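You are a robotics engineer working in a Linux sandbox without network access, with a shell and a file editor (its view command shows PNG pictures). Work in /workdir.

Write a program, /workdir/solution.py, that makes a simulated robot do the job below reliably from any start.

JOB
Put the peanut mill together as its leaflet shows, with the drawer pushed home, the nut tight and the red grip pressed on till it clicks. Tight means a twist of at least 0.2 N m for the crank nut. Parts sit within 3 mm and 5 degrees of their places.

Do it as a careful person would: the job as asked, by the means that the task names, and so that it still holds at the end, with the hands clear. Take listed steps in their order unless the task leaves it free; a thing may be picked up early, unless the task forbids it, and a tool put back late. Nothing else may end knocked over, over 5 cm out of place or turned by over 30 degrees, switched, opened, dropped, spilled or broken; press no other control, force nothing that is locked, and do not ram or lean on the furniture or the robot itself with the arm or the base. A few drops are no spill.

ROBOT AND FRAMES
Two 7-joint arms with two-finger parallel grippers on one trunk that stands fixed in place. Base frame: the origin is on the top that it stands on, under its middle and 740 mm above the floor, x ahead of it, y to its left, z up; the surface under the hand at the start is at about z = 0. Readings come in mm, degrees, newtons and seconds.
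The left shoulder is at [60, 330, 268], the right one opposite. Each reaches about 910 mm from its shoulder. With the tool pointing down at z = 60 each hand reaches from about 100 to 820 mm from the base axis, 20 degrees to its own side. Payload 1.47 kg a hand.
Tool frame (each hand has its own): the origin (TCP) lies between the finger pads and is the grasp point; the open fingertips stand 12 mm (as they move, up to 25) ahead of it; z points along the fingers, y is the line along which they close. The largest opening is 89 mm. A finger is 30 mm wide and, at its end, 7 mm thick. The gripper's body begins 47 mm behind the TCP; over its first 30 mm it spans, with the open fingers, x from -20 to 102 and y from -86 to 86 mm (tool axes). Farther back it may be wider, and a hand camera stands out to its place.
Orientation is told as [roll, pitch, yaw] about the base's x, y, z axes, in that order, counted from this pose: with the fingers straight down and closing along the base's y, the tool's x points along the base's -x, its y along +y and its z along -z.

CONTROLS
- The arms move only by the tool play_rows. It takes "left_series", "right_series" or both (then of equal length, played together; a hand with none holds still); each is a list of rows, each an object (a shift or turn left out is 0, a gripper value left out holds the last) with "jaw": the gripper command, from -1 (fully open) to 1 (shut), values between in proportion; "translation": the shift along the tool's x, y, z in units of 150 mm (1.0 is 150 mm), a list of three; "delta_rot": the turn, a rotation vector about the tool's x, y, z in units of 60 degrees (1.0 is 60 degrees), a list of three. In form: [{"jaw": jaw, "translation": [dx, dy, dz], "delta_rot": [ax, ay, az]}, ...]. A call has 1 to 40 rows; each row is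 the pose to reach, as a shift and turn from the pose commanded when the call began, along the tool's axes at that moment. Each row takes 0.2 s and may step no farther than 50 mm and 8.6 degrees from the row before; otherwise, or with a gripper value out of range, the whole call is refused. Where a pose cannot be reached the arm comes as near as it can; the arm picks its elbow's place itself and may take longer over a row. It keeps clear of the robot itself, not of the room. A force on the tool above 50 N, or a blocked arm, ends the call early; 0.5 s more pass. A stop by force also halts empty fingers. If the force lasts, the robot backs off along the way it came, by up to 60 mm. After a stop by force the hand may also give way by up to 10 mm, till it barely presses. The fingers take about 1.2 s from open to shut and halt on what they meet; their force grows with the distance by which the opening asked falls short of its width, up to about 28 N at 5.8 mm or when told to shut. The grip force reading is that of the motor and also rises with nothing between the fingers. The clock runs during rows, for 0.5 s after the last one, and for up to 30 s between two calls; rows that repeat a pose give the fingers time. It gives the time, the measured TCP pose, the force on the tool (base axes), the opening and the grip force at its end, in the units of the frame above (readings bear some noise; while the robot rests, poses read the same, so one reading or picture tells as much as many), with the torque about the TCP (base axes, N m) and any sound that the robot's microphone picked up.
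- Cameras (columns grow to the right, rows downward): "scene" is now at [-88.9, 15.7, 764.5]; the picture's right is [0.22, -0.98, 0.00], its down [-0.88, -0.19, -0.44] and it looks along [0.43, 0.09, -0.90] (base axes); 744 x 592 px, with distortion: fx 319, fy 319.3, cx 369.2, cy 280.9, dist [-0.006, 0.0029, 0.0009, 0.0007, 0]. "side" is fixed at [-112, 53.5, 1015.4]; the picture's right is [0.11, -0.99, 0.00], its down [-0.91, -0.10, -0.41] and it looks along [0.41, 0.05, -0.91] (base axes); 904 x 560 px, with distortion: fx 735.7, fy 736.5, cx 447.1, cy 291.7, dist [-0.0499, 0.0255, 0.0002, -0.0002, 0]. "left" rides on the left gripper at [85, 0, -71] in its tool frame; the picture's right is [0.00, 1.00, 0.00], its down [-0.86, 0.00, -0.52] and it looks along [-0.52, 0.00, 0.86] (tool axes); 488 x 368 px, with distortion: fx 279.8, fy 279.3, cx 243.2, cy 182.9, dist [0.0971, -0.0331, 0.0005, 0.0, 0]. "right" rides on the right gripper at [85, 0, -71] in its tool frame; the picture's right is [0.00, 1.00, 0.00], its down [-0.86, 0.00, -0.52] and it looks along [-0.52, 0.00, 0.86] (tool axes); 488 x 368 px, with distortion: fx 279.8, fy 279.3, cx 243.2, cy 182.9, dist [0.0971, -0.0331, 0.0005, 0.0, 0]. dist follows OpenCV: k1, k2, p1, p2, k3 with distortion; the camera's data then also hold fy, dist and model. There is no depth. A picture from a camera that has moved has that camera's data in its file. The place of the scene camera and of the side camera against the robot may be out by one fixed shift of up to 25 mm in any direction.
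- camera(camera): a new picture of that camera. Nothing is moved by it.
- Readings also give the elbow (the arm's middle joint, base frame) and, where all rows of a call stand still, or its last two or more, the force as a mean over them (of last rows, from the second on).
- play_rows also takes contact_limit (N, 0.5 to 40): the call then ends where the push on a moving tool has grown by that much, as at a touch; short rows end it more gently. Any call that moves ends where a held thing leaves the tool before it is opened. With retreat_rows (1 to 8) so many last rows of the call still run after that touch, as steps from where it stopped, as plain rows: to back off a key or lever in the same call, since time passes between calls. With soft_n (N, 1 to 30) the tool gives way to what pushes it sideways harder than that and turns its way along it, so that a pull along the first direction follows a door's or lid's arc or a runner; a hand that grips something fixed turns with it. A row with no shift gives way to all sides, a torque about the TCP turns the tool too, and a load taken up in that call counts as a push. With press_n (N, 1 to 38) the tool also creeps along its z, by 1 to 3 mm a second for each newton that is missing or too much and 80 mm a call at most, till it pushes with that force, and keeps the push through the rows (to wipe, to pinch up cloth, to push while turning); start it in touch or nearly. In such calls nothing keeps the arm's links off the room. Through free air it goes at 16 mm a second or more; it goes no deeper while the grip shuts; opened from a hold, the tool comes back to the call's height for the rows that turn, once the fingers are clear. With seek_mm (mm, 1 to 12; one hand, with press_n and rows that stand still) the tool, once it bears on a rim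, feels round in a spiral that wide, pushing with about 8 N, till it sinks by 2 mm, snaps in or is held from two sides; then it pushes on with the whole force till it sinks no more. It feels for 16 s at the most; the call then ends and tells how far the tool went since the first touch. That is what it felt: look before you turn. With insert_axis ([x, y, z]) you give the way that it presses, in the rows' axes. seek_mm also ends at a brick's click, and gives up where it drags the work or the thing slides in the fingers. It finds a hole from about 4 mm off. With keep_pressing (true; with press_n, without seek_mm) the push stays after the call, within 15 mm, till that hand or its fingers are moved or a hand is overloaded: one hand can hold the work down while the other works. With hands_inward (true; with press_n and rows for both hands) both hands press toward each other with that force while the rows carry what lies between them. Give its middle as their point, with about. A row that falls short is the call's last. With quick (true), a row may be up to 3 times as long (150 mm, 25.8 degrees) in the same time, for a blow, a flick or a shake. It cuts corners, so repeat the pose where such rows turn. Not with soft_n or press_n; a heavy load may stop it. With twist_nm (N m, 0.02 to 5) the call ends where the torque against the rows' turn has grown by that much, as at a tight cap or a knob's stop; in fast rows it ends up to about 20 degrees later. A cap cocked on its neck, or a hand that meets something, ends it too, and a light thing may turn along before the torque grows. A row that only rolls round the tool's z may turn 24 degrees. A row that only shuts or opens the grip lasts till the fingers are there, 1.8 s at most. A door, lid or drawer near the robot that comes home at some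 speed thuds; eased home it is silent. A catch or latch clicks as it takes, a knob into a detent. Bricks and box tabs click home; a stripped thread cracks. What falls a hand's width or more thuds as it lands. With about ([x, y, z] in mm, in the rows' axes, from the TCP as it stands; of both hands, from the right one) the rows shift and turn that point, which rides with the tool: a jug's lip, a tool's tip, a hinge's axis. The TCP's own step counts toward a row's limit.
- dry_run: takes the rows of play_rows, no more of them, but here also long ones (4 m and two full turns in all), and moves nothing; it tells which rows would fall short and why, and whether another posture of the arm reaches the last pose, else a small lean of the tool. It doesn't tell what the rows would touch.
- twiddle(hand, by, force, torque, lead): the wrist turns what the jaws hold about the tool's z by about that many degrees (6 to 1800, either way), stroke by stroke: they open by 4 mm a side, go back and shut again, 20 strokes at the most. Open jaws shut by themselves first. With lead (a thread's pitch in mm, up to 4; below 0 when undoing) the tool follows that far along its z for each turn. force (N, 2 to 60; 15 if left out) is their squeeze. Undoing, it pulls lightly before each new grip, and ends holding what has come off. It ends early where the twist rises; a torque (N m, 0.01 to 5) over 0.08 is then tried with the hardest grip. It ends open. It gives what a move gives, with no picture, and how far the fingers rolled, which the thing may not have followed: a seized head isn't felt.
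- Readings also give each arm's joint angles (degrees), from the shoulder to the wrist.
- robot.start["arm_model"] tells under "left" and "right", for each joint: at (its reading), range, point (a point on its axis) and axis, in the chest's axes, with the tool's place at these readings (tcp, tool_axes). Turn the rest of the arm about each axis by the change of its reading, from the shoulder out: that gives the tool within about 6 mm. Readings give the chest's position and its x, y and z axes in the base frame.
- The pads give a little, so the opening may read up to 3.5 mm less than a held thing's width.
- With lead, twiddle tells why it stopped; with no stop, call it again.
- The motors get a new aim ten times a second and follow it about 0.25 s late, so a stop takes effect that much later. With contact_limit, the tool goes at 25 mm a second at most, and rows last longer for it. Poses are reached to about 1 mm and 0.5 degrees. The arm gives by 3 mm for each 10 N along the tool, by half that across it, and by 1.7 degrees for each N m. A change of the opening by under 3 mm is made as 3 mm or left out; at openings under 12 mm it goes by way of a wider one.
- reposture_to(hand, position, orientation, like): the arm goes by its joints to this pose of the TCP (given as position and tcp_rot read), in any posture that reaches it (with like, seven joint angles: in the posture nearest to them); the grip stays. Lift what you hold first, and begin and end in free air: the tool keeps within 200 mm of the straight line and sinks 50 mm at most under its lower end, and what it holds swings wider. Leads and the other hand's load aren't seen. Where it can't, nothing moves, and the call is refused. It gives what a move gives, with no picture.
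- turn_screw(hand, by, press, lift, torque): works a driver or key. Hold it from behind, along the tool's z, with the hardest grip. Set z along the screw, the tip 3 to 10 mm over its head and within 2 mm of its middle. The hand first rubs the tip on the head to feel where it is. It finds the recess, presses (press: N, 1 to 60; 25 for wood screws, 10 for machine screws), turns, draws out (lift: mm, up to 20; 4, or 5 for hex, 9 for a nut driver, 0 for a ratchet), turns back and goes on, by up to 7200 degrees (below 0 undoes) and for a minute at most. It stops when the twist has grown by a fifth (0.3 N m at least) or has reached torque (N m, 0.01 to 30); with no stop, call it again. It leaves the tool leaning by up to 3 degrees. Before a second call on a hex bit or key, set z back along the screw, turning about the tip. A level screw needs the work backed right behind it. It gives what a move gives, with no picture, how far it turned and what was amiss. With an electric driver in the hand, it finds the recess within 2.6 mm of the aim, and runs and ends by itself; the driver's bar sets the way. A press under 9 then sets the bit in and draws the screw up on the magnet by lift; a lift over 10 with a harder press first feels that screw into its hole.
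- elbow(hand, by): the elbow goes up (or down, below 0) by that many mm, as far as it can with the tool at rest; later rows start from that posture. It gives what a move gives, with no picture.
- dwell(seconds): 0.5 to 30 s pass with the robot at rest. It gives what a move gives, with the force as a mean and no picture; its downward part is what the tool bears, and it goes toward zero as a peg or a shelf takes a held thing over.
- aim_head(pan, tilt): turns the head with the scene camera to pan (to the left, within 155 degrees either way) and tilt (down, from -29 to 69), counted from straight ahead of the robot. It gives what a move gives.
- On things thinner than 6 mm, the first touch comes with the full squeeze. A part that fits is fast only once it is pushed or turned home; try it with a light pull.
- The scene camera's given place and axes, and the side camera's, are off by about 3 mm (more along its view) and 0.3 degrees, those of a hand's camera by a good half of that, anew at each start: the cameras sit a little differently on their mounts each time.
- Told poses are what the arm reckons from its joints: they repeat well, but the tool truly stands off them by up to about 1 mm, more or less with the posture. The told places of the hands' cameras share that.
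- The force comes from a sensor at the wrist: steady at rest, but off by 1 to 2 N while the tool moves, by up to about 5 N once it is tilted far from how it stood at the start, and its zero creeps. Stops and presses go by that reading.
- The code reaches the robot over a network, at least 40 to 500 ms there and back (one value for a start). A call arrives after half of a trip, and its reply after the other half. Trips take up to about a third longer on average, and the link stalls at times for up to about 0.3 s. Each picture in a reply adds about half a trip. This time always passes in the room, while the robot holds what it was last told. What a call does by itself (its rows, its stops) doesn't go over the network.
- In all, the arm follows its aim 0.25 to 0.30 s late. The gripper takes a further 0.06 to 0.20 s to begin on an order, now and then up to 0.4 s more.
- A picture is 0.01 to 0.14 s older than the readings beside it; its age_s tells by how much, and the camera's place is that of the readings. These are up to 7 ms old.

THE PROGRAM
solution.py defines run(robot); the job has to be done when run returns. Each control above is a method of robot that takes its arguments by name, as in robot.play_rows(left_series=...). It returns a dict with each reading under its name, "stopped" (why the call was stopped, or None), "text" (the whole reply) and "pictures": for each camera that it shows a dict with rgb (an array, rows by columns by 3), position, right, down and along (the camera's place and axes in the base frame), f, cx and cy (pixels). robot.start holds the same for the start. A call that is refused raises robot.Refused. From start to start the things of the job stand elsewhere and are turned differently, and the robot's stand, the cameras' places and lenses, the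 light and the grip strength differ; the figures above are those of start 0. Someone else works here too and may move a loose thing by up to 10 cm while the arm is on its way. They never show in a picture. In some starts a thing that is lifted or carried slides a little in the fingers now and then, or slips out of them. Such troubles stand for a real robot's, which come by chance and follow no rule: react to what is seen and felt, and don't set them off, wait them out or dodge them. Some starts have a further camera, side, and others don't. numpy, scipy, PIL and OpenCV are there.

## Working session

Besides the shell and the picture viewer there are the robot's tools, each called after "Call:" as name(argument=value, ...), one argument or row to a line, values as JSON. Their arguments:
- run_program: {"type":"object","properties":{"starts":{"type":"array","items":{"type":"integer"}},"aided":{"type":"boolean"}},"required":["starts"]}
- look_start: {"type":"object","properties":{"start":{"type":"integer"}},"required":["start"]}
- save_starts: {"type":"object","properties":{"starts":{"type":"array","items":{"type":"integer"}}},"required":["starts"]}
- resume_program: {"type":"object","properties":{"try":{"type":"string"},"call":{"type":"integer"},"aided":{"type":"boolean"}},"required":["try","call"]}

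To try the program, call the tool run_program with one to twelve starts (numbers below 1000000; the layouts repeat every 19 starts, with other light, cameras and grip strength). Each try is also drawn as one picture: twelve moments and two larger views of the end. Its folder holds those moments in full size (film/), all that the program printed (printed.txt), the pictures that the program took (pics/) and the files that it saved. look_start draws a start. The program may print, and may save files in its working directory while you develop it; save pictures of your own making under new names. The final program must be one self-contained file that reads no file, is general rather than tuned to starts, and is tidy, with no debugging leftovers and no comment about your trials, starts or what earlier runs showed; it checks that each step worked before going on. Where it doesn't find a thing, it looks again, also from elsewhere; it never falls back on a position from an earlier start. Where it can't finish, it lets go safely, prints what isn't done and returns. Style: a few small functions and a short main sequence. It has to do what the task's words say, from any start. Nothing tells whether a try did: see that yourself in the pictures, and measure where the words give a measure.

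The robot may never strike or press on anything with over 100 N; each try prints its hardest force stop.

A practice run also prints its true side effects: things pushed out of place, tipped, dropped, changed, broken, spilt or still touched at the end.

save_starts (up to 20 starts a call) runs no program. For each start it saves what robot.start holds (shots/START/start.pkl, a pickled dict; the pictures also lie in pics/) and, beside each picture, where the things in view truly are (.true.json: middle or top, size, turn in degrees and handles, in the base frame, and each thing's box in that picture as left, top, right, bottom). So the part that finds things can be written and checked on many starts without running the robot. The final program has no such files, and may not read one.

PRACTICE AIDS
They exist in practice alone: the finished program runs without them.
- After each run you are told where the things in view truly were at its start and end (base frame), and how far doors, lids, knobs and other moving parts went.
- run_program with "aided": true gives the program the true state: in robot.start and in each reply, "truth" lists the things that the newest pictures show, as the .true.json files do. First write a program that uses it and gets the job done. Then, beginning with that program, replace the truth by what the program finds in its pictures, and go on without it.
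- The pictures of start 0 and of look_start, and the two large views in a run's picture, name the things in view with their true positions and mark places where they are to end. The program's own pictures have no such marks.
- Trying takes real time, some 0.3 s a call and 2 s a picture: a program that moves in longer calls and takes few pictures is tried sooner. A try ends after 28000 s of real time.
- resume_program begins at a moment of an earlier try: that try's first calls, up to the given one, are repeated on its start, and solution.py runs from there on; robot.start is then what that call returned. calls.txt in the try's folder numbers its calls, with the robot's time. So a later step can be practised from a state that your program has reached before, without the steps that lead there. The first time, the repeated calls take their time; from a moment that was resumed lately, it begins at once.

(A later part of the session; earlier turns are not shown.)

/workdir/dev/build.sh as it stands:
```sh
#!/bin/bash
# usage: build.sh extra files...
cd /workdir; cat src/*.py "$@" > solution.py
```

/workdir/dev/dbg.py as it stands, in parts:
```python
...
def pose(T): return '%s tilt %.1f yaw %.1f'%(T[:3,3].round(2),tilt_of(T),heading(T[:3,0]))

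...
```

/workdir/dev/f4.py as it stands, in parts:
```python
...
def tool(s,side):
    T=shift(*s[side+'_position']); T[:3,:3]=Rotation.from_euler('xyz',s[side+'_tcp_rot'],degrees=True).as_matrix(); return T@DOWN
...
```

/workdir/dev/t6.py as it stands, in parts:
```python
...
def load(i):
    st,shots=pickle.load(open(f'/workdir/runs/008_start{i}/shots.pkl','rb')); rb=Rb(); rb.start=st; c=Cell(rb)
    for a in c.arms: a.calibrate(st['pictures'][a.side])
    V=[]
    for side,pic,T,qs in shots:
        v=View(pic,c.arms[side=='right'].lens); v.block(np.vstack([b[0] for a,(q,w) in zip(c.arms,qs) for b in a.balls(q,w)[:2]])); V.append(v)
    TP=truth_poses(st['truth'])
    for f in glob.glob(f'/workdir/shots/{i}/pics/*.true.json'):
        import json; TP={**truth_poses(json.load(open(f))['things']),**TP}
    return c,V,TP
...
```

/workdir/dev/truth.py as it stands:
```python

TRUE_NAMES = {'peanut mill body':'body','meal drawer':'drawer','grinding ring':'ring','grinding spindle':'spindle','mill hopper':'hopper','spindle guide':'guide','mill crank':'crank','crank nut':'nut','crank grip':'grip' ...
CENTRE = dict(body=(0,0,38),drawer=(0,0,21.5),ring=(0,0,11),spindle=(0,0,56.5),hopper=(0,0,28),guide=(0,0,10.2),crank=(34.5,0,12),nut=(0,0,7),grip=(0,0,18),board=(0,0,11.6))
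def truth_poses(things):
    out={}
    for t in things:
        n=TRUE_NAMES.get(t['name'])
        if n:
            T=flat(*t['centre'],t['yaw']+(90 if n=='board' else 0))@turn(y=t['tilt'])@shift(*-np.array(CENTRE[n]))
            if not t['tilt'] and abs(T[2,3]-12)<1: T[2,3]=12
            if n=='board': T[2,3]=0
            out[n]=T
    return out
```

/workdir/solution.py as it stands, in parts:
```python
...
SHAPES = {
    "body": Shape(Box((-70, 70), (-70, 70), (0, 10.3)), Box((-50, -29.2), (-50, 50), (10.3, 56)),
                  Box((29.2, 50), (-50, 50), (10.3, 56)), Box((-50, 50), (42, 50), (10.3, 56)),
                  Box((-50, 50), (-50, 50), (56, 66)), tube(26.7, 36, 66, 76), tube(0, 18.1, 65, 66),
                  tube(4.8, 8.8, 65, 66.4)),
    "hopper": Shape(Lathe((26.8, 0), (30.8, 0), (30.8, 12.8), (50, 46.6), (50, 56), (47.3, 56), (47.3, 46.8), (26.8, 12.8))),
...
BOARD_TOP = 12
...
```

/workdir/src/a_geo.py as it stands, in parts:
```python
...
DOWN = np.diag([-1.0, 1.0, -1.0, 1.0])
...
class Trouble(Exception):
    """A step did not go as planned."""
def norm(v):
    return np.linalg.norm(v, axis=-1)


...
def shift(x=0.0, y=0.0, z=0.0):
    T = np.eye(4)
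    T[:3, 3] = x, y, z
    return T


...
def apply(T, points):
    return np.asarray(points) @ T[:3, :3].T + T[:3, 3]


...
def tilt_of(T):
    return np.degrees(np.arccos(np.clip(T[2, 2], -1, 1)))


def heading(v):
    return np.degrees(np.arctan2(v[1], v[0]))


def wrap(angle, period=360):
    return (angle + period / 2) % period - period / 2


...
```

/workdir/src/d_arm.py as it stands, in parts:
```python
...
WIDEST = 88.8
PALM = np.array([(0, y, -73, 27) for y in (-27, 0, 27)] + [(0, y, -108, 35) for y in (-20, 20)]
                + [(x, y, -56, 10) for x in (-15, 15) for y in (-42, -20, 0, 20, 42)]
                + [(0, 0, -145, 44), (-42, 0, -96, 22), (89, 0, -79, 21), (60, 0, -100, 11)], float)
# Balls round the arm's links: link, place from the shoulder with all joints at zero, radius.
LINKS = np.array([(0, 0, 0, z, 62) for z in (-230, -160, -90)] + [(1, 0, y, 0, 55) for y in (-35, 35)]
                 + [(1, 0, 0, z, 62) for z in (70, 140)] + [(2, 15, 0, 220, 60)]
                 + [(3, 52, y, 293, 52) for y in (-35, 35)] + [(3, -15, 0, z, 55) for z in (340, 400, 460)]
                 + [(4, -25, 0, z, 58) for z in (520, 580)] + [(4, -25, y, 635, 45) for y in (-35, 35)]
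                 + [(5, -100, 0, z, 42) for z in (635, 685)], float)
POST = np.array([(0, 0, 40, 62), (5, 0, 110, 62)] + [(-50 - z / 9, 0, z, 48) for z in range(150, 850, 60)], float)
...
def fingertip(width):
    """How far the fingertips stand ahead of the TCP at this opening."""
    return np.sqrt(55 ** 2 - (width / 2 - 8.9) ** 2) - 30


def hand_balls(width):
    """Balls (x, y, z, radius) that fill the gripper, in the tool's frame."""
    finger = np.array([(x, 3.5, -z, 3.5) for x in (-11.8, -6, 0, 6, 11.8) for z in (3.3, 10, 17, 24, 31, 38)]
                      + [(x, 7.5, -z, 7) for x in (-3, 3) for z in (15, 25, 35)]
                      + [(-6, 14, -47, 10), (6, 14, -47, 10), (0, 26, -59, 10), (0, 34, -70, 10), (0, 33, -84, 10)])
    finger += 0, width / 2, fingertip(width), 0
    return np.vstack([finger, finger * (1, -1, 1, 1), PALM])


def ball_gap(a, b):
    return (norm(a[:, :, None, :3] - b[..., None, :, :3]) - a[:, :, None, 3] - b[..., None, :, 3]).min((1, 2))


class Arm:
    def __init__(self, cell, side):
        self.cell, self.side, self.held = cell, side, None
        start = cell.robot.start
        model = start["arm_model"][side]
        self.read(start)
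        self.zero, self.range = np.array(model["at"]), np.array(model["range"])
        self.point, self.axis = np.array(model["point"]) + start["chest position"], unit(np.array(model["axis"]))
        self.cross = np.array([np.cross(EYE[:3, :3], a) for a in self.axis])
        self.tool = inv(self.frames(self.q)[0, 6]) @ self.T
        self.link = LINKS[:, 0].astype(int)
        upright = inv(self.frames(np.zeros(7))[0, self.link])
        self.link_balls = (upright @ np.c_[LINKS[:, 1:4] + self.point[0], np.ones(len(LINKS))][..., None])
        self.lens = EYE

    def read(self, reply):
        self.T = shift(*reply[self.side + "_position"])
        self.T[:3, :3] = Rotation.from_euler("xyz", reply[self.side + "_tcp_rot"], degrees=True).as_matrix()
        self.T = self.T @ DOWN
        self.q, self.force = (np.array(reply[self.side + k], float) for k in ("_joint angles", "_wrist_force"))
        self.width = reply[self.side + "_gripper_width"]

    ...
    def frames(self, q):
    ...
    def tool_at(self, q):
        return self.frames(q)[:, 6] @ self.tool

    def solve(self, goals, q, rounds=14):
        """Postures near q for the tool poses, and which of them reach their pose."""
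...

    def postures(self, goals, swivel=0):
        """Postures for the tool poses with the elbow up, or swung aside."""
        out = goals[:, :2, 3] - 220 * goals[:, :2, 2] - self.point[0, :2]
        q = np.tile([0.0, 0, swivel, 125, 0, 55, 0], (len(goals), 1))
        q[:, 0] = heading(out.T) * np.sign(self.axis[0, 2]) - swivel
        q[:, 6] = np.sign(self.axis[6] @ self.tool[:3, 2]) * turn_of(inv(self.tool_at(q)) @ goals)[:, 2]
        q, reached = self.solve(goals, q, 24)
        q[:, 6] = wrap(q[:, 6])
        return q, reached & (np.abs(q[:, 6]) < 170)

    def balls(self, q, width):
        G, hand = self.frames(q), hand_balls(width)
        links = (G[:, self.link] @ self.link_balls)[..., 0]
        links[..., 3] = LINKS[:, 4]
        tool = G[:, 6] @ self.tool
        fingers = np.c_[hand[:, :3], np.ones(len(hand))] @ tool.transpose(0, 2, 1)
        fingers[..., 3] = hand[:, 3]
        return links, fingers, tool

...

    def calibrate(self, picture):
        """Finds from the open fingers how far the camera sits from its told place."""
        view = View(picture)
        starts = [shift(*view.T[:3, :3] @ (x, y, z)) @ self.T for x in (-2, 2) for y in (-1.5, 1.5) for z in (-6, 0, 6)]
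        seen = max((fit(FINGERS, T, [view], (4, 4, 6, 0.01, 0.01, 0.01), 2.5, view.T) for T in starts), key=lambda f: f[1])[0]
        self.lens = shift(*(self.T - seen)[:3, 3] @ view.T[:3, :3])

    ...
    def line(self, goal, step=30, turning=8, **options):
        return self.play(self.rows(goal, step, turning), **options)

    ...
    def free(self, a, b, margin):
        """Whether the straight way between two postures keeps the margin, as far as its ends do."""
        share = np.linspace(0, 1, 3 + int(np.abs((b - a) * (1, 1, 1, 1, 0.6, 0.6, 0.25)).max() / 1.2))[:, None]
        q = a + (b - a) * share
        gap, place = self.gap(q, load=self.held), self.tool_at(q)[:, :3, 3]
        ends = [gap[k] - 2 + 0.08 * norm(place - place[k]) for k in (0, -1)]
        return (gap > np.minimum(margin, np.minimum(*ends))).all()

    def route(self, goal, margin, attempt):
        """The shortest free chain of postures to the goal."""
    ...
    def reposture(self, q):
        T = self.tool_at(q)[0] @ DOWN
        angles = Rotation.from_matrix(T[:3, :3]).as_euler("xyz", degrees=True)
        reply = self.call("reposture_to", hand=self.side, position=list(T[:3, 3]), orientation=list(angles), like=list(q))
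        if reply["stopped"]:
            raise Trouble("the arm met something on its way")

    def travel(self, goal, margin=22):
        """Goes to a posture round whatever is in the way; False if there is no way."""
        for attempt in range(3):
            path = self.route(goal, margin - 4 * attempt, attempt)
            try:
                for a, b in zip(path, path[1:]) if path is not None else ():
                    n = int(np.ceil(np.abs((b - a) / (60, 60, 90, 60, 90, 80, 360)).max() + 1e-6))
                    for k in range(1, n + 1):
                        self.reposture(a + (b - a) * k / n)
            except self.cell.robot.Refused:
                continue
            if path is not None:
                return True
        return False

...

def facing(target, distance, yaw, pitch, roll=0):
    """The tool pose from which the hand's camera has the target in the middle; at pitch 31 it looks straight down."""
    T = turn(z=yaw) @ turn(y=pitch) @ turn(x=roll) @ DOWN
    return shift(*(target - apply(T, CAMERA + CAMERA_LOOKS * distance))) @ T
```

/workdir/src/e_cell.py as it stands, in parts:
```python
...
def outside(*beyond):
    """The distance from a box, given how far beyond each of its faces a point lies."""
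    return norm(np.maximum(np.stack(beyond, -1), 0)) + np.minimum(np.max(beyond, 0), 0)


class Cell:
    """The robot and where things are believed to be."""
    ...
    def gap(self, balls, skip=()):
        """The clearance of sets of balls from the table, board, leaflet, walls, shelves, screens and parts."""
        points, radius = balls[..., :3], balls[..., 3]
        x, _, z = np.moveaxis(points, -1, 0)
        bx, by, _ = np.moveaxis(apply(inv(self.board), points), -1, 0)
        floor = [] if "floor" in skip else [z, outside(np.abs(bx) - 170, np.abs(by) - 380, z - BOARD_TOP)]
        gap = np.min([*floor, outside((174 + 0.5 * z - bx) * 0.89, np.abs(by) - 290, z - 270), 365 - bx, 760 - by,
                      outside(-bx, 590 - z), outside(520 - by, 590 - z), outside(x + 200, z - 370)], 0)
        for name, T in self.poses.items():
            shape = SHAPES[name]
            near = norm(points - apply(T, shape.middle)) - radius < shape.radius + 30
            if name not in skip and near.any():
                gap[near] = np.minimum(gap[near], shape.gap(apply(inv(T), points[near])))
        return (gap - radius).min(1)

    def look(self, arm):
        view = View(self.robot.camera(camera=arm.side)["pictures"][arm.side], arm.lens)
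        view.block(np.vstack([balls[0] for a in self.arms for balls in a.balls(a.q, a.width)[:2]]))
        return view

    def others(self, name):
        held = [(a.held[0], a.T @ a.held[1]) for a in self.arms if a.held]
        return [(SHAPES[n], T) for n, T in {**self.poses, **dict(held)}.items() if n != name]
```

View /workdir/start0/pics/000_scene.png

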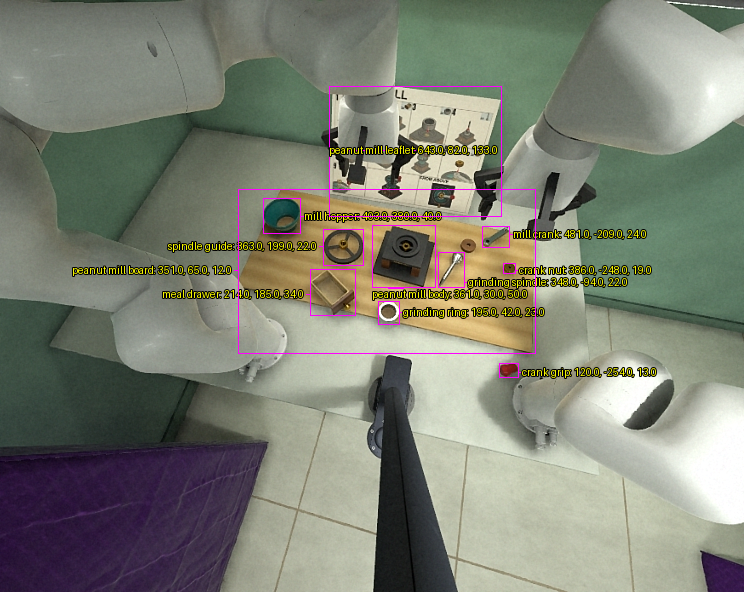

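View /workdir/start0/pics/000_side.png

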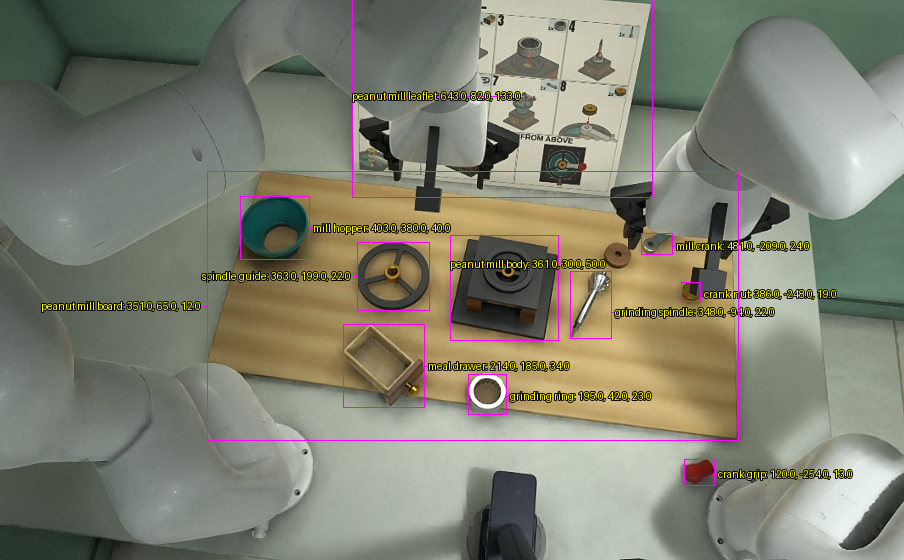

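```bash
cd /workdir && python - <<'E'
import re
p='src/d_arm.py'; s=open(p).read()
s=s.replace('''        self.cell, self.side, self.held = cell, side, None
''','''        self.cell, self.side, self.held, self.helping = cell, side, None, False
        self.rest = np.array([-25.0 if side == "left" else -45.0, -20, 0, 145, 0, 55, 0])
''')
s=s.replace('''    def postures(self, goals, swivel=0):
        """Postures for the tool poses with the elbow up, or swung aside."""
        out = goals[:, :2, 3] - 220 * goals[:, :2, 2] - self.point[0, :2]
        q = np.tile([0.0, 0, swivel, 125, 0, 55, 0], (len(goals), 1))
        q[:, 0] = heading(out.T) * np.sign(self.axis[0, 2]) - swivel
''','''    def postures(self, goals, swivel=0):
        """Postures for the tool poses with the elbow up, or swung aside."""
        out = goals[:, :2, 3] - 220 * goals[:, :2, 2] - self.point[0, :2]
        q = np.tile([0.0, 0, 0, 125, 0, 55, 0], (len(goals), 1))
        q[:, 0], q[:, 2] = heading(out.T) * np.sign(self.axis[0, 2]) - swivel, swivel
''')
a=s.index('    def balls(self, q, width):'); b=s.index('    def calibrate')
s=s[:a]+'''    def balls(self, q, width, load=None):
        """Balls that fill the links, and balls that fill the hand and its load."""
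        G = self.frames(q)
        links = (G[:, self.link] @ self.link_balls)[..., 0]
        links[..., 3] = LINKS[:, 4]
        return links, hand_balls(G[:, 6] @ self.tool, width, load)

    def gap(self, q, width=None, skip=(), load=None, mate_q=None):
        """The clearance of the arm, and of its load (name, pose in the tool's frame), from everything else."""
        links, hand = self.balls(q, self.width if width is None else width, load)
        gap = self.cell.gap(np.concatenate([links[:, 5:] + (0, 0, 0, 6), hand], 1), skip)
        moving = np.concatenate([links[:, 5:], hand[:, ROUGH_HAND]], 1)
        mate = self.cell.mate(self)
        their_links, their_hand = mate.balls(mate.q if mate_q is None else mate_q, mate.width)
        theirs = np.concatenate([their_links, their_hand[:, ROUGH_HAND]], 1)
        own = np.min([ball_gap(moving[:, 2:], POST), ball_gap(moving[:, 8:], links[:, :7]) + 12, ball_gap(moving, theirs)], 0)
        return np.minimum(gap, own - 6)

    def reach(self, tools, width, skip=(), ways=(), mate_q=None):
        """For each tool pose the best posture at the end of the last way, and how awkward it is (inf: out of reach).

        A way (rise, back) leads from the pose upward, and back along the tool.
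        """
        mate = self.cell.mate(self)
        mate_q = mate_q if mate_q is not None else mate.q if mate.helping else mate.rest
        tools, swivel = np.tile(tools, (3, 1, 1)), np.repeat([0, 50, -50], len(tools))
        q, cost, worst = np.zeros((len(tools), 7)), np.full(len(tools), np.inf), np.zeros(len(tools))
        k = np.flatnonzero(np.tile(self.cell.gap(hand_balls(tools[:len(tools) // 3], width), skip) > 1.5, 3))
        for rise, back in (0, 0), *ways:
            if not len(k):
                break
            goals = shift(z=rise) @ tools[k] @ shift(z=-back)
            q[k], reached = self.solve(goals, first[k]) if rise or back else self.postures(goals, swivel[k])
            first = first if rise or back else q.copy()
            gap = np.zeros(len(k))
            gap[reached] = self.gap(q[k[reached]], width, skip, None, mate_q)
            spare = np.minimum(q[k] - self.range[:, 0], self.range[:, 1] - q[k]).min(1)
            worst[k] = np.maximum(worst[k], 8 / np.clip(gap, 1, 15) + 12 / np.clip(spare, 1, 25))
            k = k[(gap > 1.5) & (spare > 2.9)]
        cost[k] = (worst + np.abs(swivel) / 40 + np.abs(q[:, 6]) / 200 + norm((q - self.q)[:, :6]) / 200)[k]
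        best = cost.reshape(3, -1).argmin(0) * (len(tools) // 3) + np.arange(len(tools) // 3)
        return q[best], cost[best]

'''+s[b:]
a=s.index('def hand_balls'); b=s.index('def ball_gap')
s=s[:a]+'''def hand_balls(tools, width, load=None):
    """Balls (x, y, z, radius) that fill the gripper and its load, for each tool pose."""
    finger = FINGER + (0, width / 2, fingertip(width), 0)
    balls = np.vstack([PALM, finger, finger * (1, -1, 1, 1)])
    if load:
        points = apply(load[1], SHAPES[load[0]].hull)
        balls = np.vstack([balls, np.c_[points, np.ones(len(points))]])
    placed = np.c_[balls[:, :3], np.ones(len(balls))] @ tools.transpose(0, 2, 1)
    placed[..., 3] = balls[:, 3]
    return placed


'''+s[b:]
s=s.replace('''# Balls round the arm's links''','''FINGER = np.array([(-6, 14, -47, 10), (6, 14, -47, 10), (0, 26, -59, 10), (0, 34, -70, 10), (0, 33, -84, 10)]
                  + [(x, 7.5, -z, 7) for z in (15, 25, 35) for x in (-3, 3)]
                  + [(x, 3.5, -z, 3.5) for z in (3.3, 10, 17, 24, 31, 38) for x in (-11.8, -6, 0, 6, 11.8)], float)
ROUGH_HAND = np.r_[:len(PALM) + 7, len(PALM) + len(FINGER) + np.arange(7)]
# Balls round the arm's links''')
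s=s.replace('''        gap, place = self.gap(q, load=self.held), self.tool_at(q)[:, :3, 3]
''','''        gap, place = self.gap(q, load=self.held), self.tool_at(q)[:, :3, 3]
''')
a=s.index('    def travel'); b=s.index('def facing')
s=s[:a]+'''    def travel(self, goal):
        """Goes to a posture round whatever is in the way."""
        for attempt in range(4):
            path = self.route(goal, 20 - 3 * attempt, attempt)
            if path is None:
                continue
            try:
                for a, b in zip(path, path[1:]):
                    n = int(np.ceil(np.abs((b - a) / (60, 60, 90, 60, 90, 80, 360)).max() + 1e-6))
                    for k in range(1, n + 1):
                        self.reposture(a + (b - a) * k / n)
                return
            except self.cell.robot.Refused:
                continue
        raise Trouble("the %s arm finds no way" % self.side)

    def park(self):
        if not self.helping and np.abs(self.rest - self.q)[:6].max() > 8:
            self.travel(np.r_[self.rest[:6], np.clip(self.q[6], -120, 120)])

    def go(self, posture):
        self.cell.mate(self).park()
        self.travel(posture)


'''+s[b:]
open(p,'w').write(s)
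p='src/e_cell.py'; s=open(p).read()
a=s.index('        floor = []'); b=s.index('        for name, T in self.poses')
s=s[:a]+'''        room = np.min([outside((174 + 0.5 * z - bx) * 0.89, np.abs(by) - 290, z - 270), 365 - bx, 760 - by,
                       outside(-bx, 590 - z), outside(520 - by, 590 - z), outside(x + 200, z - 370)], 0)
        gap = np.min([room - 4, z, outside(np.abs(bx) - 170, np.abs(by) - 380, z - BOARD_TOP)], 0)
'''+s[b:]
s=s.replace("a.balls(a.q, a.width)[:2]","a.balls(a.q, a.width)").replace("return (gap - radius).min(1)","return (gap - radius).min(1, initial=99)")
s=s.replace('''    def others(self''','''    def look_at(self, point, yaw=None, pitch=18, distance=300, arms=None):
        """Brings a free hand's camera above the point, as near as can be to the given yaw and pitch, and looks."""
        options = np.array(list(itertools.product((distance, distance - 40), range(0, 360, 20), pitch + np.array([0, 12, -12]))))
        tools = np.array([facing(point, *option) for option in options])
        wish = (distance - options[:, 0]) / 40 + np.abs(options[:, 2] - pitch) / 12 + np.maximum(0, 170 - tools[:, 2, 3]) / 10
        if yaw is not None:
            wish += np.abs(wrap(options[:, 1] - yaw)) / 20
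        plans = []
        for arm in arms or [a for a in self.arms if not a.held and not a.helping]:
            q, cost = arm.reach(tools, WIDEST)
            cost += wish + norm(q - arm.q) / 150
            plans.append((cost.min(), arm, q[cost.argmin()]))
        cost, arm, q = min(plans, key=lambda plan: plan[0])
        if cost == np.inf:
            raise Trouble("no hand can look there")
        arm.go(q)
        return self.look(arm)

    def others(self''')
open(p,'w').write(s)
E
sed -i 's/a.balls(q,w)\[:2\]/a.balls(q,w)/' dev/t6.py
cat > dev/x_survey.py <<'E'
def run(robot):
    cell=Cell(robot); shots=[]
    for a in cell.arms: a.calibrate(robot.start['pictures'][a.side])
    for a in cell.arms: a.line(shift(-20,0,235-a.T[2,3])@a.T)
    cam=robot.camera
    def camera(camera):
        r=cam(camera=camera); shots.append((camera,r['pictures'][camera],None,[(a.q,a.width) for a in cell.arms])); shots[-1][1]['truth']=r['truth']; return r
    class W:
        def __getattr__(s,k): return camera if k=='camera' else getattr(robot,k)
    cell.robot=W(); t=time.time()
    for s in (1,-1):
        for x,y,yaw in ((290,100,0),(290,330,20),(420,330,170),(420,100,180),(170,60,150),(170,260,None)):
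            v=cell.look_at(np.array([x,s*y,12]),None if yaw is None else s*yaw,distance=320)
            a=cell.arms[shots[-1][0]=='right']; print(a.side[0]+'%.0f/%.0f'%(heading(-a.T[:,0]),tilt_of(a.T@DOWN)),end=' ')
    print(round(time.time()-t))
    pickle.dump((robot.start,shots),open('shots.pkl','wb'))
E
dev/build.sh dev/truth.py dev/dbg.py dev/x_survey.py; cd dev; cat > t7.py <<'E'
from t6 import *
c,V,TP=load(3); L,R=c.arms; c.poses={k:v for k,v in TP.items() if k!='board'}
print(L.tool_at(L.rest)[0,:3,3],R.tool_at(R.rest)[0,:3,3],L.range)
for a in c.arms: a.go=lambda q:print(q)
c.look=lambda a:a.side
t=time.time(); print(c.look_at(np.array([170,-260,12])),c.look_at(np.array([170,-60,12]),-150),time.time()-t)
E
python t7.py
```

```text
[377.05 477.69 181.36] [ 307.93 -577.54  181.41] [[-175.  175.]
 [-116.  118.]
 [-175.  175.]
 [  -3.  181.]
 [-175.  175.]
 [ -95.  178.]
 [-175.  175.]]
[ 67.36  16.88   0.29 104.04  35.52  54.87 -92.27]
[ 76.01 -44.04   0.19 159.92 -18.    55.15  65.32]
left right 0.3320786952972412
```

Call:
run_program(
  starts=[19,20,21,22,23,24,25,26,27,28],
  aided=true,
)

```text
start 19: the program crashed; ended at 18 s after 17 calls; force stops 0; side effects: none; picture: runs/018_start19/film.png
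truly, at the start (base frame, mm): peanut mill body middle [361.0, 30.0, 50.0], turned -95.0 degrees; meal drawer middle [214.0, 185.0, 34.0], turned -35.0 degrees; grinding ring middle [195.0, 42.0, 23.0], turned -170.0 degrees; grinding spindle middle [348.0, -94.0, 22.0], turned 63.0 degrees; mill hopper middle [403.0, 380.0, 40.0], turned 69.0 degrees; spindle guide middle [363.0, 199.0, 22.0], turned 23.0 degrees; mill crank middle [481.0, -209.0, 24.0], turned -44.0 degrees; crank nut middle [386.0, -248.0, 19.0], turned -175.0 degrees; crank grip middle [120.0, -254.0, 13.0], turned 63.0 degrees; peanut mill board middle [351.0, 65.0, 12.0], turned -91.0 degrees; peanut mill leaflet middle [643.0, 82.0, 133.0], turned -90.0 degrees
truly, at the end (base frame, mm): peanut mill body middle [361.0, 30.0, 50.0], turned -95.0 degrees; meal drawer middle [214.0, 185.0, 34.0], turned -35.0 degrees; grinding ring middle [195.0, 42.0, 23.0], turned -170.0 degrees; grinding spindle middle [348.0, -94.0, 22.0], turned 63.0 degrees; mill hopper middle [403.0, 380.0, 40.0], turned 69.0 degrees; spindle guide middle [363.0, 199.0, 22.0], turned 23.0 degrees; mill crank middle [481.0, -209.0, 24.0], turned -44.0 degrees; crank nut middle [386.0, -248.0, 19.0], turned -175.0 degrees; crank grip middle [120.0, -254.0, 13.0], turned 63.0 degrees; peanut mill board middle [351.0, 65.0, 12.0], turned -91.0 degrees
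l-0/18 l20/18 l160/18 l180/18 l140/18 Traceback (most recent call last):
  File "<frozen runpy>", line 203, in _run_module_as_main
  File "<frozen runpy>", line 88, in _run_code
  File "solution.py", line 760, in run
    v=cell.look_at(np.array([x,s*y,12]),None if yaw is None else s*yaw,distance=320)
  File "solution.py", line 685, in look_at
    arm.go(q)
    ~~~~~~^^^
  File "solution.py", line 624, in go
    self.travel(posture)
    ~~~~~~~~~~~^^^^^^^^^
  File "solution.py", line 616, in travel
    raise Trouble("the %s arm finds no way" % self.side)
<run_path>.Trouble: the left arm finds no way

start 20: the program crashed; ended at 20 s after 18 calls; force stops 0; side effects: none; picture: runs/018_start20/film.png
truly, at the start (base frame, mm): peanut mill body middle [332.0, 32.0, 50.0], turned -93.0 degrees; meal drawer middle [245.0, 262.0, 34.0], turned 98.0 degrees; grinding ring middle [214.0, -300.0, 23.0], turned 77.0 degrees; grinding spindle middle [462.0, -186.0, 69.0], turned 100.0 degrees; mill hopper middle [401.0, 317.0, 40.0], turned 12.0 degrees; spindle guide middle [436.0, 181.0, 22.0], turned -93.0 degrees; mill crank middle [440.0, -277.0, 24.0], turned -23.0 degrees; crank nut middle [328.0, -118.0, 19.0], turned -141.0 degrees; crank grip middle [228.0, 24.0, 25.0], turned -55.0 degrees; peanut mill leaflet middle [646.0, 62.0, 133.0], turned -90.0 degrees; peanut mill board middle [342.0, 31.0, 12.0], turned -93.0 degrees; new year tray board middle [560.0, -103.0, 626.0], turned -90.0 degrees
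truly, at the end (base frame, mm): peanut mill body middle [332.0, 32.0, 50.0], turned -93.0 degrees; meal drawer middle [245.0, 262.0, 34.0], turned 98.0 degrees; grinding ring middle [214.0, -300.0, 23.0], turned 77.0 degrees; grinding spindle middle [462.0, -186.0, 69.0], turned 100.0 degrees; mill hopper middle [401.0, 317.0, 40.0], turned 12.0 degrees; spindle guide middle [436.0, 181.0, 22.0], turned -93.0 degrees; mill crank middle [440.0, -277.0, 24.0], turned -23.0 degrees; crank nut middle [328.0, -118.0, 19.0], turned -141.0 degrees; crank grip middle [228.0, 24.0, 25.0], turned -55.0 degrees; peanut mill board middle [342.0, 31.0, 12.0], turned -93.0 degrees
l0/18 l20/18 l160/18 l180/18 l140/18 Traceback (most recent call last):
  File "<frozen runpy>", line 203, in _run_module_as_main
  File "<frozen runpy>", line 88, in _run_code
  File "solution.py", line 760, in run
    v=cell.look_at(np.array([x,s*y,12]),None if yaw is None else s*yaw,distance=320)
  File "solution.py", line 685, in look_at
    arm.go(q)
    ~~~~~~^^^
  File "solution.py", line 624, in go
    self.travel(posture)
    ~~~~~~~~~~~^^^^^^^^^
  File "solution.py", line 616, in travel
    raise Trouble("the %s arm finds no way" % self.side)
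<run_path>.Trouble: the left arm finds no way

start 21: the program crashed; ended at 20 s after 18 calls; force stops 0; side effects: none; picture: runs/018_start21/film.png
truly, at the start (base frame, mm): peanut mill body middle [378.0, -34.0, 50.0], turned 90.0 degrees; meal drawer middle [228.0, 149.0, 34.0], turned 125.0 degrees; grinding ring middle [192.0, -270.0, 20.0], turned 57.0 degrees; grinding spindle middle [369.0, -139.0, 69.0], turned -137.0 degrees; mill hopper middle [364.0, 330.0, 40.0], turned 170.0 degrees; spindle guide middle [455.0, 155.0, 22.0], turned -90.0 degrees; mill crank middle [382.0, -320.0, 24.0], turned -42.0 degrees; crank nut middle [392.0, -220.0, 19.0], turned 160.0 degrees; crank grip middle [231.0, 14.0, 25.0], turned 133.0 degrees; roast peanut dish middle [452.0, -309.0, 649.0], turned -90.0 degrees; peanut mill board middle [370.0, 0.0, 12.0], turned -90.0 degrees; new year tray board middle [560.0, -153.0, 626.0], turned -90.0 degrees; peanut mill leaflet middle [643.0, -14.0, 133.0], turned -90.0 degrees; new year tray middle [580.0, -135.0, 643.0], turned -90.0 degrees
truly, at the end (base frame, mm): peanut mill body middle [378.0, -34.0, 50.0], turned 90.0 degrees; meal drawer middle [228.0, 149.0, 34.0], turned 125.0 degrees; grinding ring middle [192.0, -270.0, 20.0], turned 57.0 degrees; grinding spindle middle [369.0, -139.0, 69.0], turned -137.0 degrees; mill hopper middle [364.0, 330.0, 40.0], turned 170.0 degrees; spindle guide middle [455.0, 155.0, 22.0], turned -90.0 degrees; mill crank middle [382.0, -320.0, 24.0], turned -42.0 degrees; crank nut middle [392.0, -220.0, 19.0], turned 160.0 degrees; crank grip middle [231.0, 14.0, 25.0], turned 133.0 degrees; peanut mill board middle [370.0, 0.0, 12.0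], turned -90.0 degrees
l-0/18 l20/18 l160/18 l180/18 l140/18 Traceback (most recent call last):
  File "<frozen runpy>", line 203, in _run_module_as_main
  File "<frozen runpy>", line 88, in _run_code
  File "solution.py", line 760, in run
    v=cell.look_at(np.array([x,s*y,12]),None if yaw is None else s*yaw,distance=320)
  File "solution.py", line 685, in look_at
    arm.go(q)
    ~~~~~~^^^
  File "solution.py", line 624, in go
    self.travel(posture)
    ~~~~~~~~~~~^^^^^^^^^
  File "solution.py", line 616, in travel
    raise Trouble("the %s arm finds no way" % self.side)
<run_path>.Trouble: the left arm finds no way

start 22: the program crashed; ended at 19 s after 18 calls; force stops 0; side effects: none; picture: runs/018_start22/film.png
truly, at the start (base frame, mm): peanut mill body middle [319.0, -148.0, 50.0], turned 149.0 degrees; meal drawer middle [265.0, 166.0, 34.0], turned -175.0 degrees; grinding ring middle [305.0, -290.0, 23.0], turned -178.0 degrees; grinding spindle middle [462.0, -130.0, 69.0], turned 73.0 degrees; mill hopper middle [501.0, 337.0, 40.0], turned -72.0 degrees; spindle guide middle [455.0, 155.0, 22.0], turned -90.0 degrees; mill crank middle [493.0, -44.0, 24.0], turned 79.0 degrees; crank nut middle [518.0, -318.0, 19.0], turned 131.0 degrees; crank grip middle [173.0, -336.0, 18.0], turned -176.0 degrees; peanut mill board middle [370.0, 0.0, 12.0], turned -90.0 degrees; peanut mill leaflet middle [650.0, 13.0, 133.0], turned -90.0 degrees
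truly, at the end (base frame, mm): peanut mill body middle [319.0, -148.0, 50.0], turned 149.0 degrees; meal drawer middle [265.0, 166.0, 34.0], turned -175.0 degrees; grinding ring middle [305.0, -290.0, 23.0], turned -178.0 degrees; grinding spindle middle [462.0, -130.0, 69.0], turned 73.0 degrees; mill hopper middle [501.0, 337.0, 40.0], turned -72.0 degrees; spindle guide middle [455.0, 155.0, 22.0], turned -90.0 degrees; mill crank middle [493.0, -44.0, 24.0], turned 79.0 degrees; crank nut middle [518.0, -318.0, 19.0], turned 131.0 degrees; crank grip middle [173.0, -336.0, 18.0], turned -176.0 degrees; peanut mill board middle [370.0, 0.0, 12.0], turned -90.0 degrees
l-0/18 l20/18 l160/18 l180/18 l140/18 Traceback (most recent call last):
  File "<frozen runpy>", line 203, in _run_module_as_main
  File "<frozen runpy>", line 88, in _run_code
  File "solution.py", line 760, in run
    v=cell.look_at(np.array([x,s*y,12]),None if yaw is None else s*yaw,distance=320)
  File "solution.py", line 685, in look_at
    arm.go(q)
    ~~~~~~^^^
  File "solution.py", line 624, in go
    self.travel(posture)
    ~~~~~~~~~~~^^^^^^^^^
  File "solution.py", line 616, in travel
    raise Trouble("the %s arm finds no way" % self.side)
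<run_path>.Trouble: the left arm finds no way

start 23: the program crashed; ended at 25 s after 18 calls; force stops 0; side effects: none; picture: runs/018_start23/film.png
truly, at the start (base frame, mm): peanut mill body middle [377.0, -41.0, 50.0], turned 113.0 degrees; meal drawer middle [138.0, 6.0, 31.0], turned 174.0 degrees; grinding ring middle [176.0, -289.0, 23.0], turned 86.0 degrees; grinding spindle middle [472.0, -309.0, 69.0], turned -65.0 degrees; mill hopper middle [413.0, 348.0, 40.0], turned -124.0 degrees; spindle guide middle [365.0, 131.0, 22.0], turned 175.0 degrees; mill crank middle [279.0, -341.0, 24.0], turned -17.0 degrees; crank nut middle [310.0, -186.0, 19.0], turned 35.0 degrees; crank grip middle [162.0, -129.0, 25.0], turned -109.0 degrees; peanut mill board middle [320.0, 0.0, 12.0], turned -90.0 degrees; peanut mill leaflet middle [596.0, 56.0, 133.0], turned -90.0 degrees; new year tray board middle [510.0, -153.0, 626.0], turned -90.0 degrees; lid finial middle [390.0, 17.0, 647.0], turned -90.0 degrees; window lid middle [540.0, 112.0, 661.0], turned -90.0 degrees
truly, at the end (base frame, mm): peanut mill body middle [377.0, -41.0, 50.0], turned 113.0 degrees; meal drawer middle [138.0, 6.0, 31.0], turned 174.0 degrees; grinding ring middle [176.0, -289.0, 23.0], turned 86.0 degrees; grinding spindle middle [472.0, -309.0, 69.0], turned -65.0 degrees; mill hopper middle [413.0, 348.0, 40.0], turned -124.0 degrees; spindle guide middle [365.0, 131.0, 22.0], turned 175.0 degrees; mill crank middle [279.0, -341.0, 24.0], turned -17.0 degrees; crank nut middle [310.0, -186.0, 19.0], turned 35.0 degrees; crank grip middle [162.0, -129.0, 25.0], turned -109.0 degrees; peanut mill board middle [320.0, 0.0, 12.0], turned -90.0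 degrees; peanut mill leaflet middle [596.0, 56.0, 133.0], turned -90.0 degrees
l-0/18 l20/18 l160/18 l180/18 l140/19 Traceback (most recent call last):
  File "<frozen runpy>", line 203, in _run_module_as_main
  File "<frozen runpy>", line 88, in _run_code
  File "solution.py", line 760, in run
    v=cell.look_at(np.array([x,s*y,12]),None if yaw is None else s*yaw,distance=320)
  File "solution.py", line 685, in look_at
    arm.go(q)
    ~~~~~~^^^
  File "solution.py", line 624, in go
    self.travel(posture)
    ~~~~~~~~~~~^^^^^^^^^
  File "solution.py", line 616, in travel
    raise Trouble("the %s arm finds no way" % self.side)
<run_path>.Trouble: the left arm finds no way

start 24: the program crashed; ended at 24 s after 18 calls; force stops 0; side effects: none; picture: runs/018_start24/film.png
truly, at the start (base frame, mm): peanut mill body middle [351.0, 83.0, 50.0], turned 168.0 degrees; meal drawer middle [245.0, 325.0, 34.0], turned 14.0 degrees; grinding ring middle [280.0, -231.0, 23.0], turned -125.0 degrees; grinding spindle middle [487.0, 87.0, 69.0], turned 178.0 degrees; mill hopper middle [348.0, 487.0, 40.0], turned 44.0 degrees; spindle guide middle [443.0, 325.0, 22.0], turned -89.0 degrees; mill crank middle [348.0, -174.0, 24.0], turned 100.0 degrees; crank nut middle [488.0, 35.0, 19.0], turned -105.0 degrees; crank grip middle [202.0, 61.0, 25.0], turned 158.0 degrees; peanut mill board middle [346.0, 118.0, 12.0], turned -88.0 degrees; peanut mill leaflet middle [642.0, 100.0, 133.0], turned -90.0 degrees; roast peanut dish middle [452.0, -209.0, 649.0], turned -90.0 degrees; new year tray board middle [560.0, -53.0, 626.0], turned -90.0 degrees; green pea dish middle [452.0, -303.0, 649.0], turned -90.0 degrees; lid finial middle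 [440.0, 117.0, 647.0], turned -90.0 degrees
truly, at the end (base frame, mm): peanut mill body middle [351.0, 83.0, 50.0], turned 168.0 degrees; meal drawer middle [245.0, 325.0, 34.0], turned 14.0 degrees; grinding ring middle [280.0, -231.0, 23.0], turned -125.0 degrees; grinding spindle middle [487.0, 87.0, 69.0], turned 178.0 degrees; mill hopper middle [348.0, 487.0, 40.0], turned 44.0 degrees; spindle guide middle [443.0, 325.0, 22.0], turned -89.0 degrees; mill crank middle [348.0, -174.0, 24.0], turned 100.0 degrees; crank nut middle [488.0, 35.0, 19.0], turned -105.0 degrees; crank grip middle [202.0, 61.0, 25.0], turned 158.0 degrees; peanut mill board middle [346.0, 118.0, 12.0], turned -88.0 degrees
l-0/18 l20/18 l160/18 l-180/18 l140/18 Traceback (most recent call last):
  File "<frozen runpy>", line 203, in _run_module_as_main
  File "<frozen runpy>", line 88, in _run_code
  File "solution.py", line 760, in run
    v=cell.look_at(np.array([x,s*y,12]),None if yaw is None else s*yaw,distance=320)
  File "solution.py", line 685, in look_at
    arm.go(q)
    ~~~~~~^^^
  File "solution.py", line 624, in go
    self.travel(posture)
    ~~~~~~~~~~~^^^^^^^^^
  File "solution.py", line 616, in travel
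    raise Trouble("the %s arm finds no way" % self.side)
<run_path>.Trouble: the left arm finds no way

start 25: the program crashed; ended at 18 s after 17 calls; force stops 0; side effects: none; picture: runs/018_start25/film.png
truly, at the start (base frame, mm): peanut mill body middle [358.0, -39.0, 50.0], turned 45.0 degrees; meal drawer middle [316.0, 232.0, 34.0], turned -81.0 degrees; grinding ring middle [195.0, -137.0, 23.0], turned 2.0 degrees; grinding spindle middle [493.0, -148.0, 69.0], turned -100.0 degrees; mill hopper middle [528.0, 289.0, 40.0], turned 93.0 degrees; spindle guide middle [448.0, 157.0, 22.0], turned -91.0 degrees; mill crank middle [356.0, -251.0, 24.0], turned 152.0 degrees; crank nut middle [496.0, -45.0, 19.0], turned -14.0 degrees; crank grip middle [267.0, -312.0, 25.0], turned 139.0 degrees; lid finial middle [440.0, 17.0, 647.0], turned -90.0 degrees; roast peanut dish middle [452.0, -309.0, 649.0], turned -90.0 degrees; green pea dish middle [452.0, -403.0, 649.0], turned -90.0 degrees; peanut mill board middle [361.0, 3.0, 12.0], turned -91.0 degrees; peanut roll dish middle [452.0, -497.0, 649.0], turned -90.0 degrees; new year tray board middle [560.0, -153.0, 626.0], turned -90.0 degrees; window lid middle [590.0, 112.0, 661.0], turned -90.0 degrees
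truly, at the end (base frame, mm): peanut mill body middle [358.0, -39.0, 50.0], turned 45.0 degrees; meal drawer middle [316.0, 232.0, 34.0], turned -81.0 degrees; grinding ring middle [195.0, -137.0, 23.0], turned 2.0 degrees; grinding spindle middle [493.0, -148.0, 69.0], turned -100.0 degrees; mill hopper middle [528.0, 289.0, 40.0], turned 93.0 degrees; spindle guide middle [448.0, 157.0, 22.0], turned -91.0 degrees; mill crank middle [356.0, -251.0, 24.0], turned 152.0 degrees; crank nut middle [496.0, -45.0, 19.0], turned -14.0 degrees; crank grip middle [267.0, -312.0, 25.0], turned 139.0 degrees; peanut mill board middle [361.0, 3.0, 12.0], turned -91.0 degrees
l-0/18 l20/18 l160/18 l180/18 l140/18 Traceback (most recent call last):
  File "<frozen runpy>", line 203, in _run_module_as_main
  File "<frozen runpy>", line 88, in _run_code
  File "solution.py", line 760, in run
    v=cell.look_at(np.array([x,s*y,12]),None if yaw is None else s*yaw,distance=320)
  File "solution.py", line 685, in look_at
    arm.go(q)
    ~~~~~~^^^
  File "solution.py", line 624, in go
    self.travel(posture)
    ~~~~~~~~~~~^^^^^^^^^
  File "solution.py", line 616, in travel
    raise Trouble("the %s arm finds no way" % self.side)
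<run_path>.Trouble: the left arm finds no way

start 26: the program crashed; ended at 25 s after 18 calls; force stops 0; side effects: none; picture: runs/018_start26/film.png
truly, at the start (base frame, mm): peanut mill body middle [359.0, 16.0, 50.0], turned -63.0 degrees; meal drawer middle [261.0, 290.0, 34.0], turned 47.0 degrees; grinding ring middle [207.0, -139.0, 23.0], turned -50.0 degrees; grinding spindle middle [515.0, -211.0, 69.0], turned 117.0 degrees; mill hopper middle [474.0, 372.0, 40.0], turned 146.0 degrees; spindle guide middle [460.0, 187.0, 22.0], turned -94.0 degrees; mill crank middle [451.0, -287.0, 24.0], turned -49.0 degrees; crank nut middle [485.0, 18.0, 19.0], turned 39.0 degrees; crank grip middle [142.0, -181.0, 13.0], turned -28.0 degrees; lid finial middle [440.0, 67.0, 647.0], turned -90.0 degrees; peanut mill board middle [362.0, 44.0, 12.0], turned -90.0 degrees; roast peanut dish middle [452.0, -259.0, 649.0], turned -90.0 degrees; new year tray board middle [560.0, -103.0, 626.0], turned -90.0 degrees; new year tray middle [580.0, -85.0, 643.0], turned -90.0 degrees; green pea dish middle [452.0, -353.0, 649.0], turned -90.0 degrees; peanut mill leaflet middle [642.0, 50.0, 133.0], turned -90.0 degrees
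truly, at the end (base frame, mm): peanut mill body middle [359.0, 16.0, 50.0], turned -63.0 degrees; meal drawer middle [261.0, 290.0, 34.0], turned 47.0 degrees; grinding ring middle [207.0, -139.0, 23.0], turned -50.0 degrees; grinding spindle middle [515.0, -211.0, 69.0], turned 117.0 degrees; mill hopper middle [474.0, 372.0, 40.0], turned 146.0 degrees; spindle guide middle [460.0, 187.0, 22.0], turned -94.0 degrees; mill crank middle [451.0, -287.0, 24.0], turned -49.0 degrees; crank nut middle [485.0, 18.0, 19.0], turned 39.0 degrees; crank grip middle [142.0, -181.0, 13.0], turned -28.0 degrees; peanut mill board middle [362.0, 44.0, 12.0], turned -90.0 degrees
l0/18 l20/18 l160/18 l180/18 l140/18 Traceback (most recent call last):
  File "<frozen runpy>", line 203, in _run_module_as_main
  File "<frozen runpy>", line 88, in _run_code
  File "solution.py", line 760, in run
    v=cell.look_at(np.array([x,s*y,12]),None if yaw is None else s*yaw,distance=320)
  File "solution.py", line 685, in look_at
    arm.go(q)
    ~~~~~~^^^
  File "solution.py", line 624, in go
    self.travel(posture)
    ~~~~~~~~~~~^^^^^^^^^
  File "solution.py", line 616, in travel
    raise Trouble("the %s arm finds no way" % self.side)
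<run_path>.Trouble: the left arm finds no way

start 27: the program crashed; ended at 22 s after 18 calls; force stops 0; side effects: none; picture: runs/018_start27/film.png
truly, at the start (base frame, mm): peanut mill body middle [412.0, -31.0, 50.0], turned -11.0 degrees; meal drawer middle [307.0, 238.0, 34.0], turned 146.0 degrees; grinding ring middle [176.0, 81.0, 18.0], turned 90.0 degrees; grinding spindle middle [511.0, -119.0, 22.0], turned 136.0 degrees; mill hopper middle [485.0, 317.0, 40.0], turned 100.0 degrees; spindle guide middle [451.0, 160.0, 22.0], turned -90.0 degrees; mill crank middle [429.0, -291.0, 24.0], turned 79.0 degrees; crank nut middle [318.0, -336.0, 19.0], turned -147.0 degrees; crank grip middle [117.0, -218.0, 13.0], turned -43.0 degrees; lid finial middle [440.0, 17.0, 647.0], turned -90.0 degrees; peanut mill board middle [366.0, 5.0, 12.0], turned -90.0 degrees; roast peanut dish middle [452.0, -309.0, 649.0], turned -90.0 degrees; new year tray board middle [560.0, -153.0, 626.0], turned -90.0 degrees; window lid middle [590.0, 112.0, 661.0], turned -90.0 degrees; new year tray middle [580.0, -135.0, 643.0], turned -90.0 degrees; sesame ball dish middle [560.0, -309.0, 649.0], turned -90.0 degrees
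truly, at the end (base frame, mm): peanut mill body middle [412.0, -31.0, 50.0], turned -11.0 degrees; meal drawer middle [307.0, 238.0, 34.0], turned 146.0 degrees; grinding ring middle [176.0, 81.0, 18.0], turned 90.0 degrees; grinding spindle middle [511.0, -119.0, 22.0], turned 136.0 degrees; mill hopper middle [485.0, 317.0, 40.0], turned 100.0 degrees; spindle guide middle [451.0, 160.0, 22.0], turned -90.0 degrees; mill crank middle [429.0, -291.0, 24.0], turned 79.0 degrees; crank nut middle [318.0, -336.0, 19.0], turned -147.0 degrees; crank grip middle [117.0, -218.0, 13.0], turned -43.0 degrees; peanut mill board middle [366.0, 5.0, 12.0], turned -90.0 degrees
l-0/18 l20/18 l160/18 l180/18 l140/18 Traceback (most recent call last):
  File "<frozen runpy>", line 203, in _run_module_as_main
  File "<frozen runpy>", line 88, in _run_code
  File "solution.py", line 760, in run
    v=cell.look_at(np.array([x,s*y,12]),None if yaw is None else s*yaw,distance=320)
  File "solution.py", line 685, in look_at
    arm.go(q)
    ~~~~~~^^^
  File "solution.py", line 624, in go
    self.travel(posture)
    ~~~~~~~~~~~^^^^^^^^^
  File "solution.py", line 616, in travel
    raise Trouble("the %s arm finds no way" % self.side)
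<run_path>.Trouble: the left arm finds no way

start 28: the program crashed; ended at 19 s after 18 calls; force stops 0; side effects: none; picture: runs/018_start28/film.png
truly, at the start (base frame, mm): peanut mill body middle [360.0, 0.0, 50.0], turned -90.0 degrees; meal drawer middle [283.0, 163.0, 34.0], turned 144.0 degrees; grinding ring middle [259.0, -125.0, 23.0], turned 10.0 degrees; grinding spindle middle [367.0, -344.0, 69.0], turned 72.0 degrees; mill hopper middle [459.0, 330.0, 40.0], turned -153.0 degrees; spindle guide middle [455.0, 155.0, 22.0], turned -90.0 degrees; mill crank middle [430.0, -329.0, 24.0], turned 67.0 degrees; crank nut middle [351.0, -116.0, 19.0], turned 87.0 degrees; crank grip middle [164.0, -352.0, 13.0], turned 73.0 degrees; peanut mill board middle [370.0, 0.0, 12.0], turned -90.0 degrees; peanut mill leaflet middle [642.0, 0.0, 133.0], turned -90.0 degrees
truly, at the end (base frame, mm): peanut mill body middle [360.0, 0.0, 50.0], turned -90.0 degrees; meal drawer middle [283.0, 163.0, 34.0], turned 144.0 degrees; grinding ring middle [259.0, -125.0, 23.0], turned 10.0 degrees; grinding spindle middle [367.0, -344.0, 69.0], turned 72.0 degrees; mill hopper middle [459.0, 330.0, 40.0], turned -153.0 degrees; spindle guide middle [455.0, 155.0, 22.0], turned -90.0 degrees; mill crank middle [430.0, -329.0, 24.0], turned 67.0 degrees; crank nut middle [351.0, -116.0, 19.0], turned 87.0 degrees; crank grip middle [164.0, -352.0, 13.0], turned 73.0 degrees; peanut mill board middle [370.0, 0.0, 12.0], turned -90.0 degrees
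l0/18 l20/18 l160/18 l180/18 l140/18 Traceback (most recent call last):
  File "<frozen runpy>", line 203, in _run_module_as_main
  File "<frozen runpy>", line 88, in _run_code
  File "solution.py", line 760, in run
    v=cell.look_at(np.array([x,s*y,12]),None if yaw is None else s*yaw,distance=320)
  File "solution.py", line 685, in look_at
    arm.go(q)
    ~~~~~~^^^
  File "solution.py", line 624, in go
    self.travel(posture)
    ~~~~~~~~~~~^^^^^^^^^
  File "solution.py", line 616, in travel
    raise Trouble("the %s arm finds no way" % self.side)
<run_path>.Trouble: the left arm finds no way
```

```bash
cd /workdir && tail -7 runs/018_start28/calls.txt | cut -c1-600
```

```text
8 10.3 s camera
9 13.9 s reposture_to
10 13.9 s camera
11 16.3 s reposture_to
12 16.3 s camera
13 18.0 s reposture_to
14 18.1 s camera
```

```bash
cd /workdir && cat >> dev/dbg.py <<'E'
_call=Arm.call
def dcall(self,control,**k):
    try: return _call(self,control,**k)
    except self.cell.robot.Refused as e:
        print('REFUSED',control,self.q.round(),np.round(k.get('like',0)),str(e)[:300], self.gap(np.array(k['like'])).round() if 'like' in k else ''); raise
Arm.call=dcall
E
dev/build.sh dev/truth.py dev/dbg.py dev/x_survey.py
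```

```text
(no output)
```

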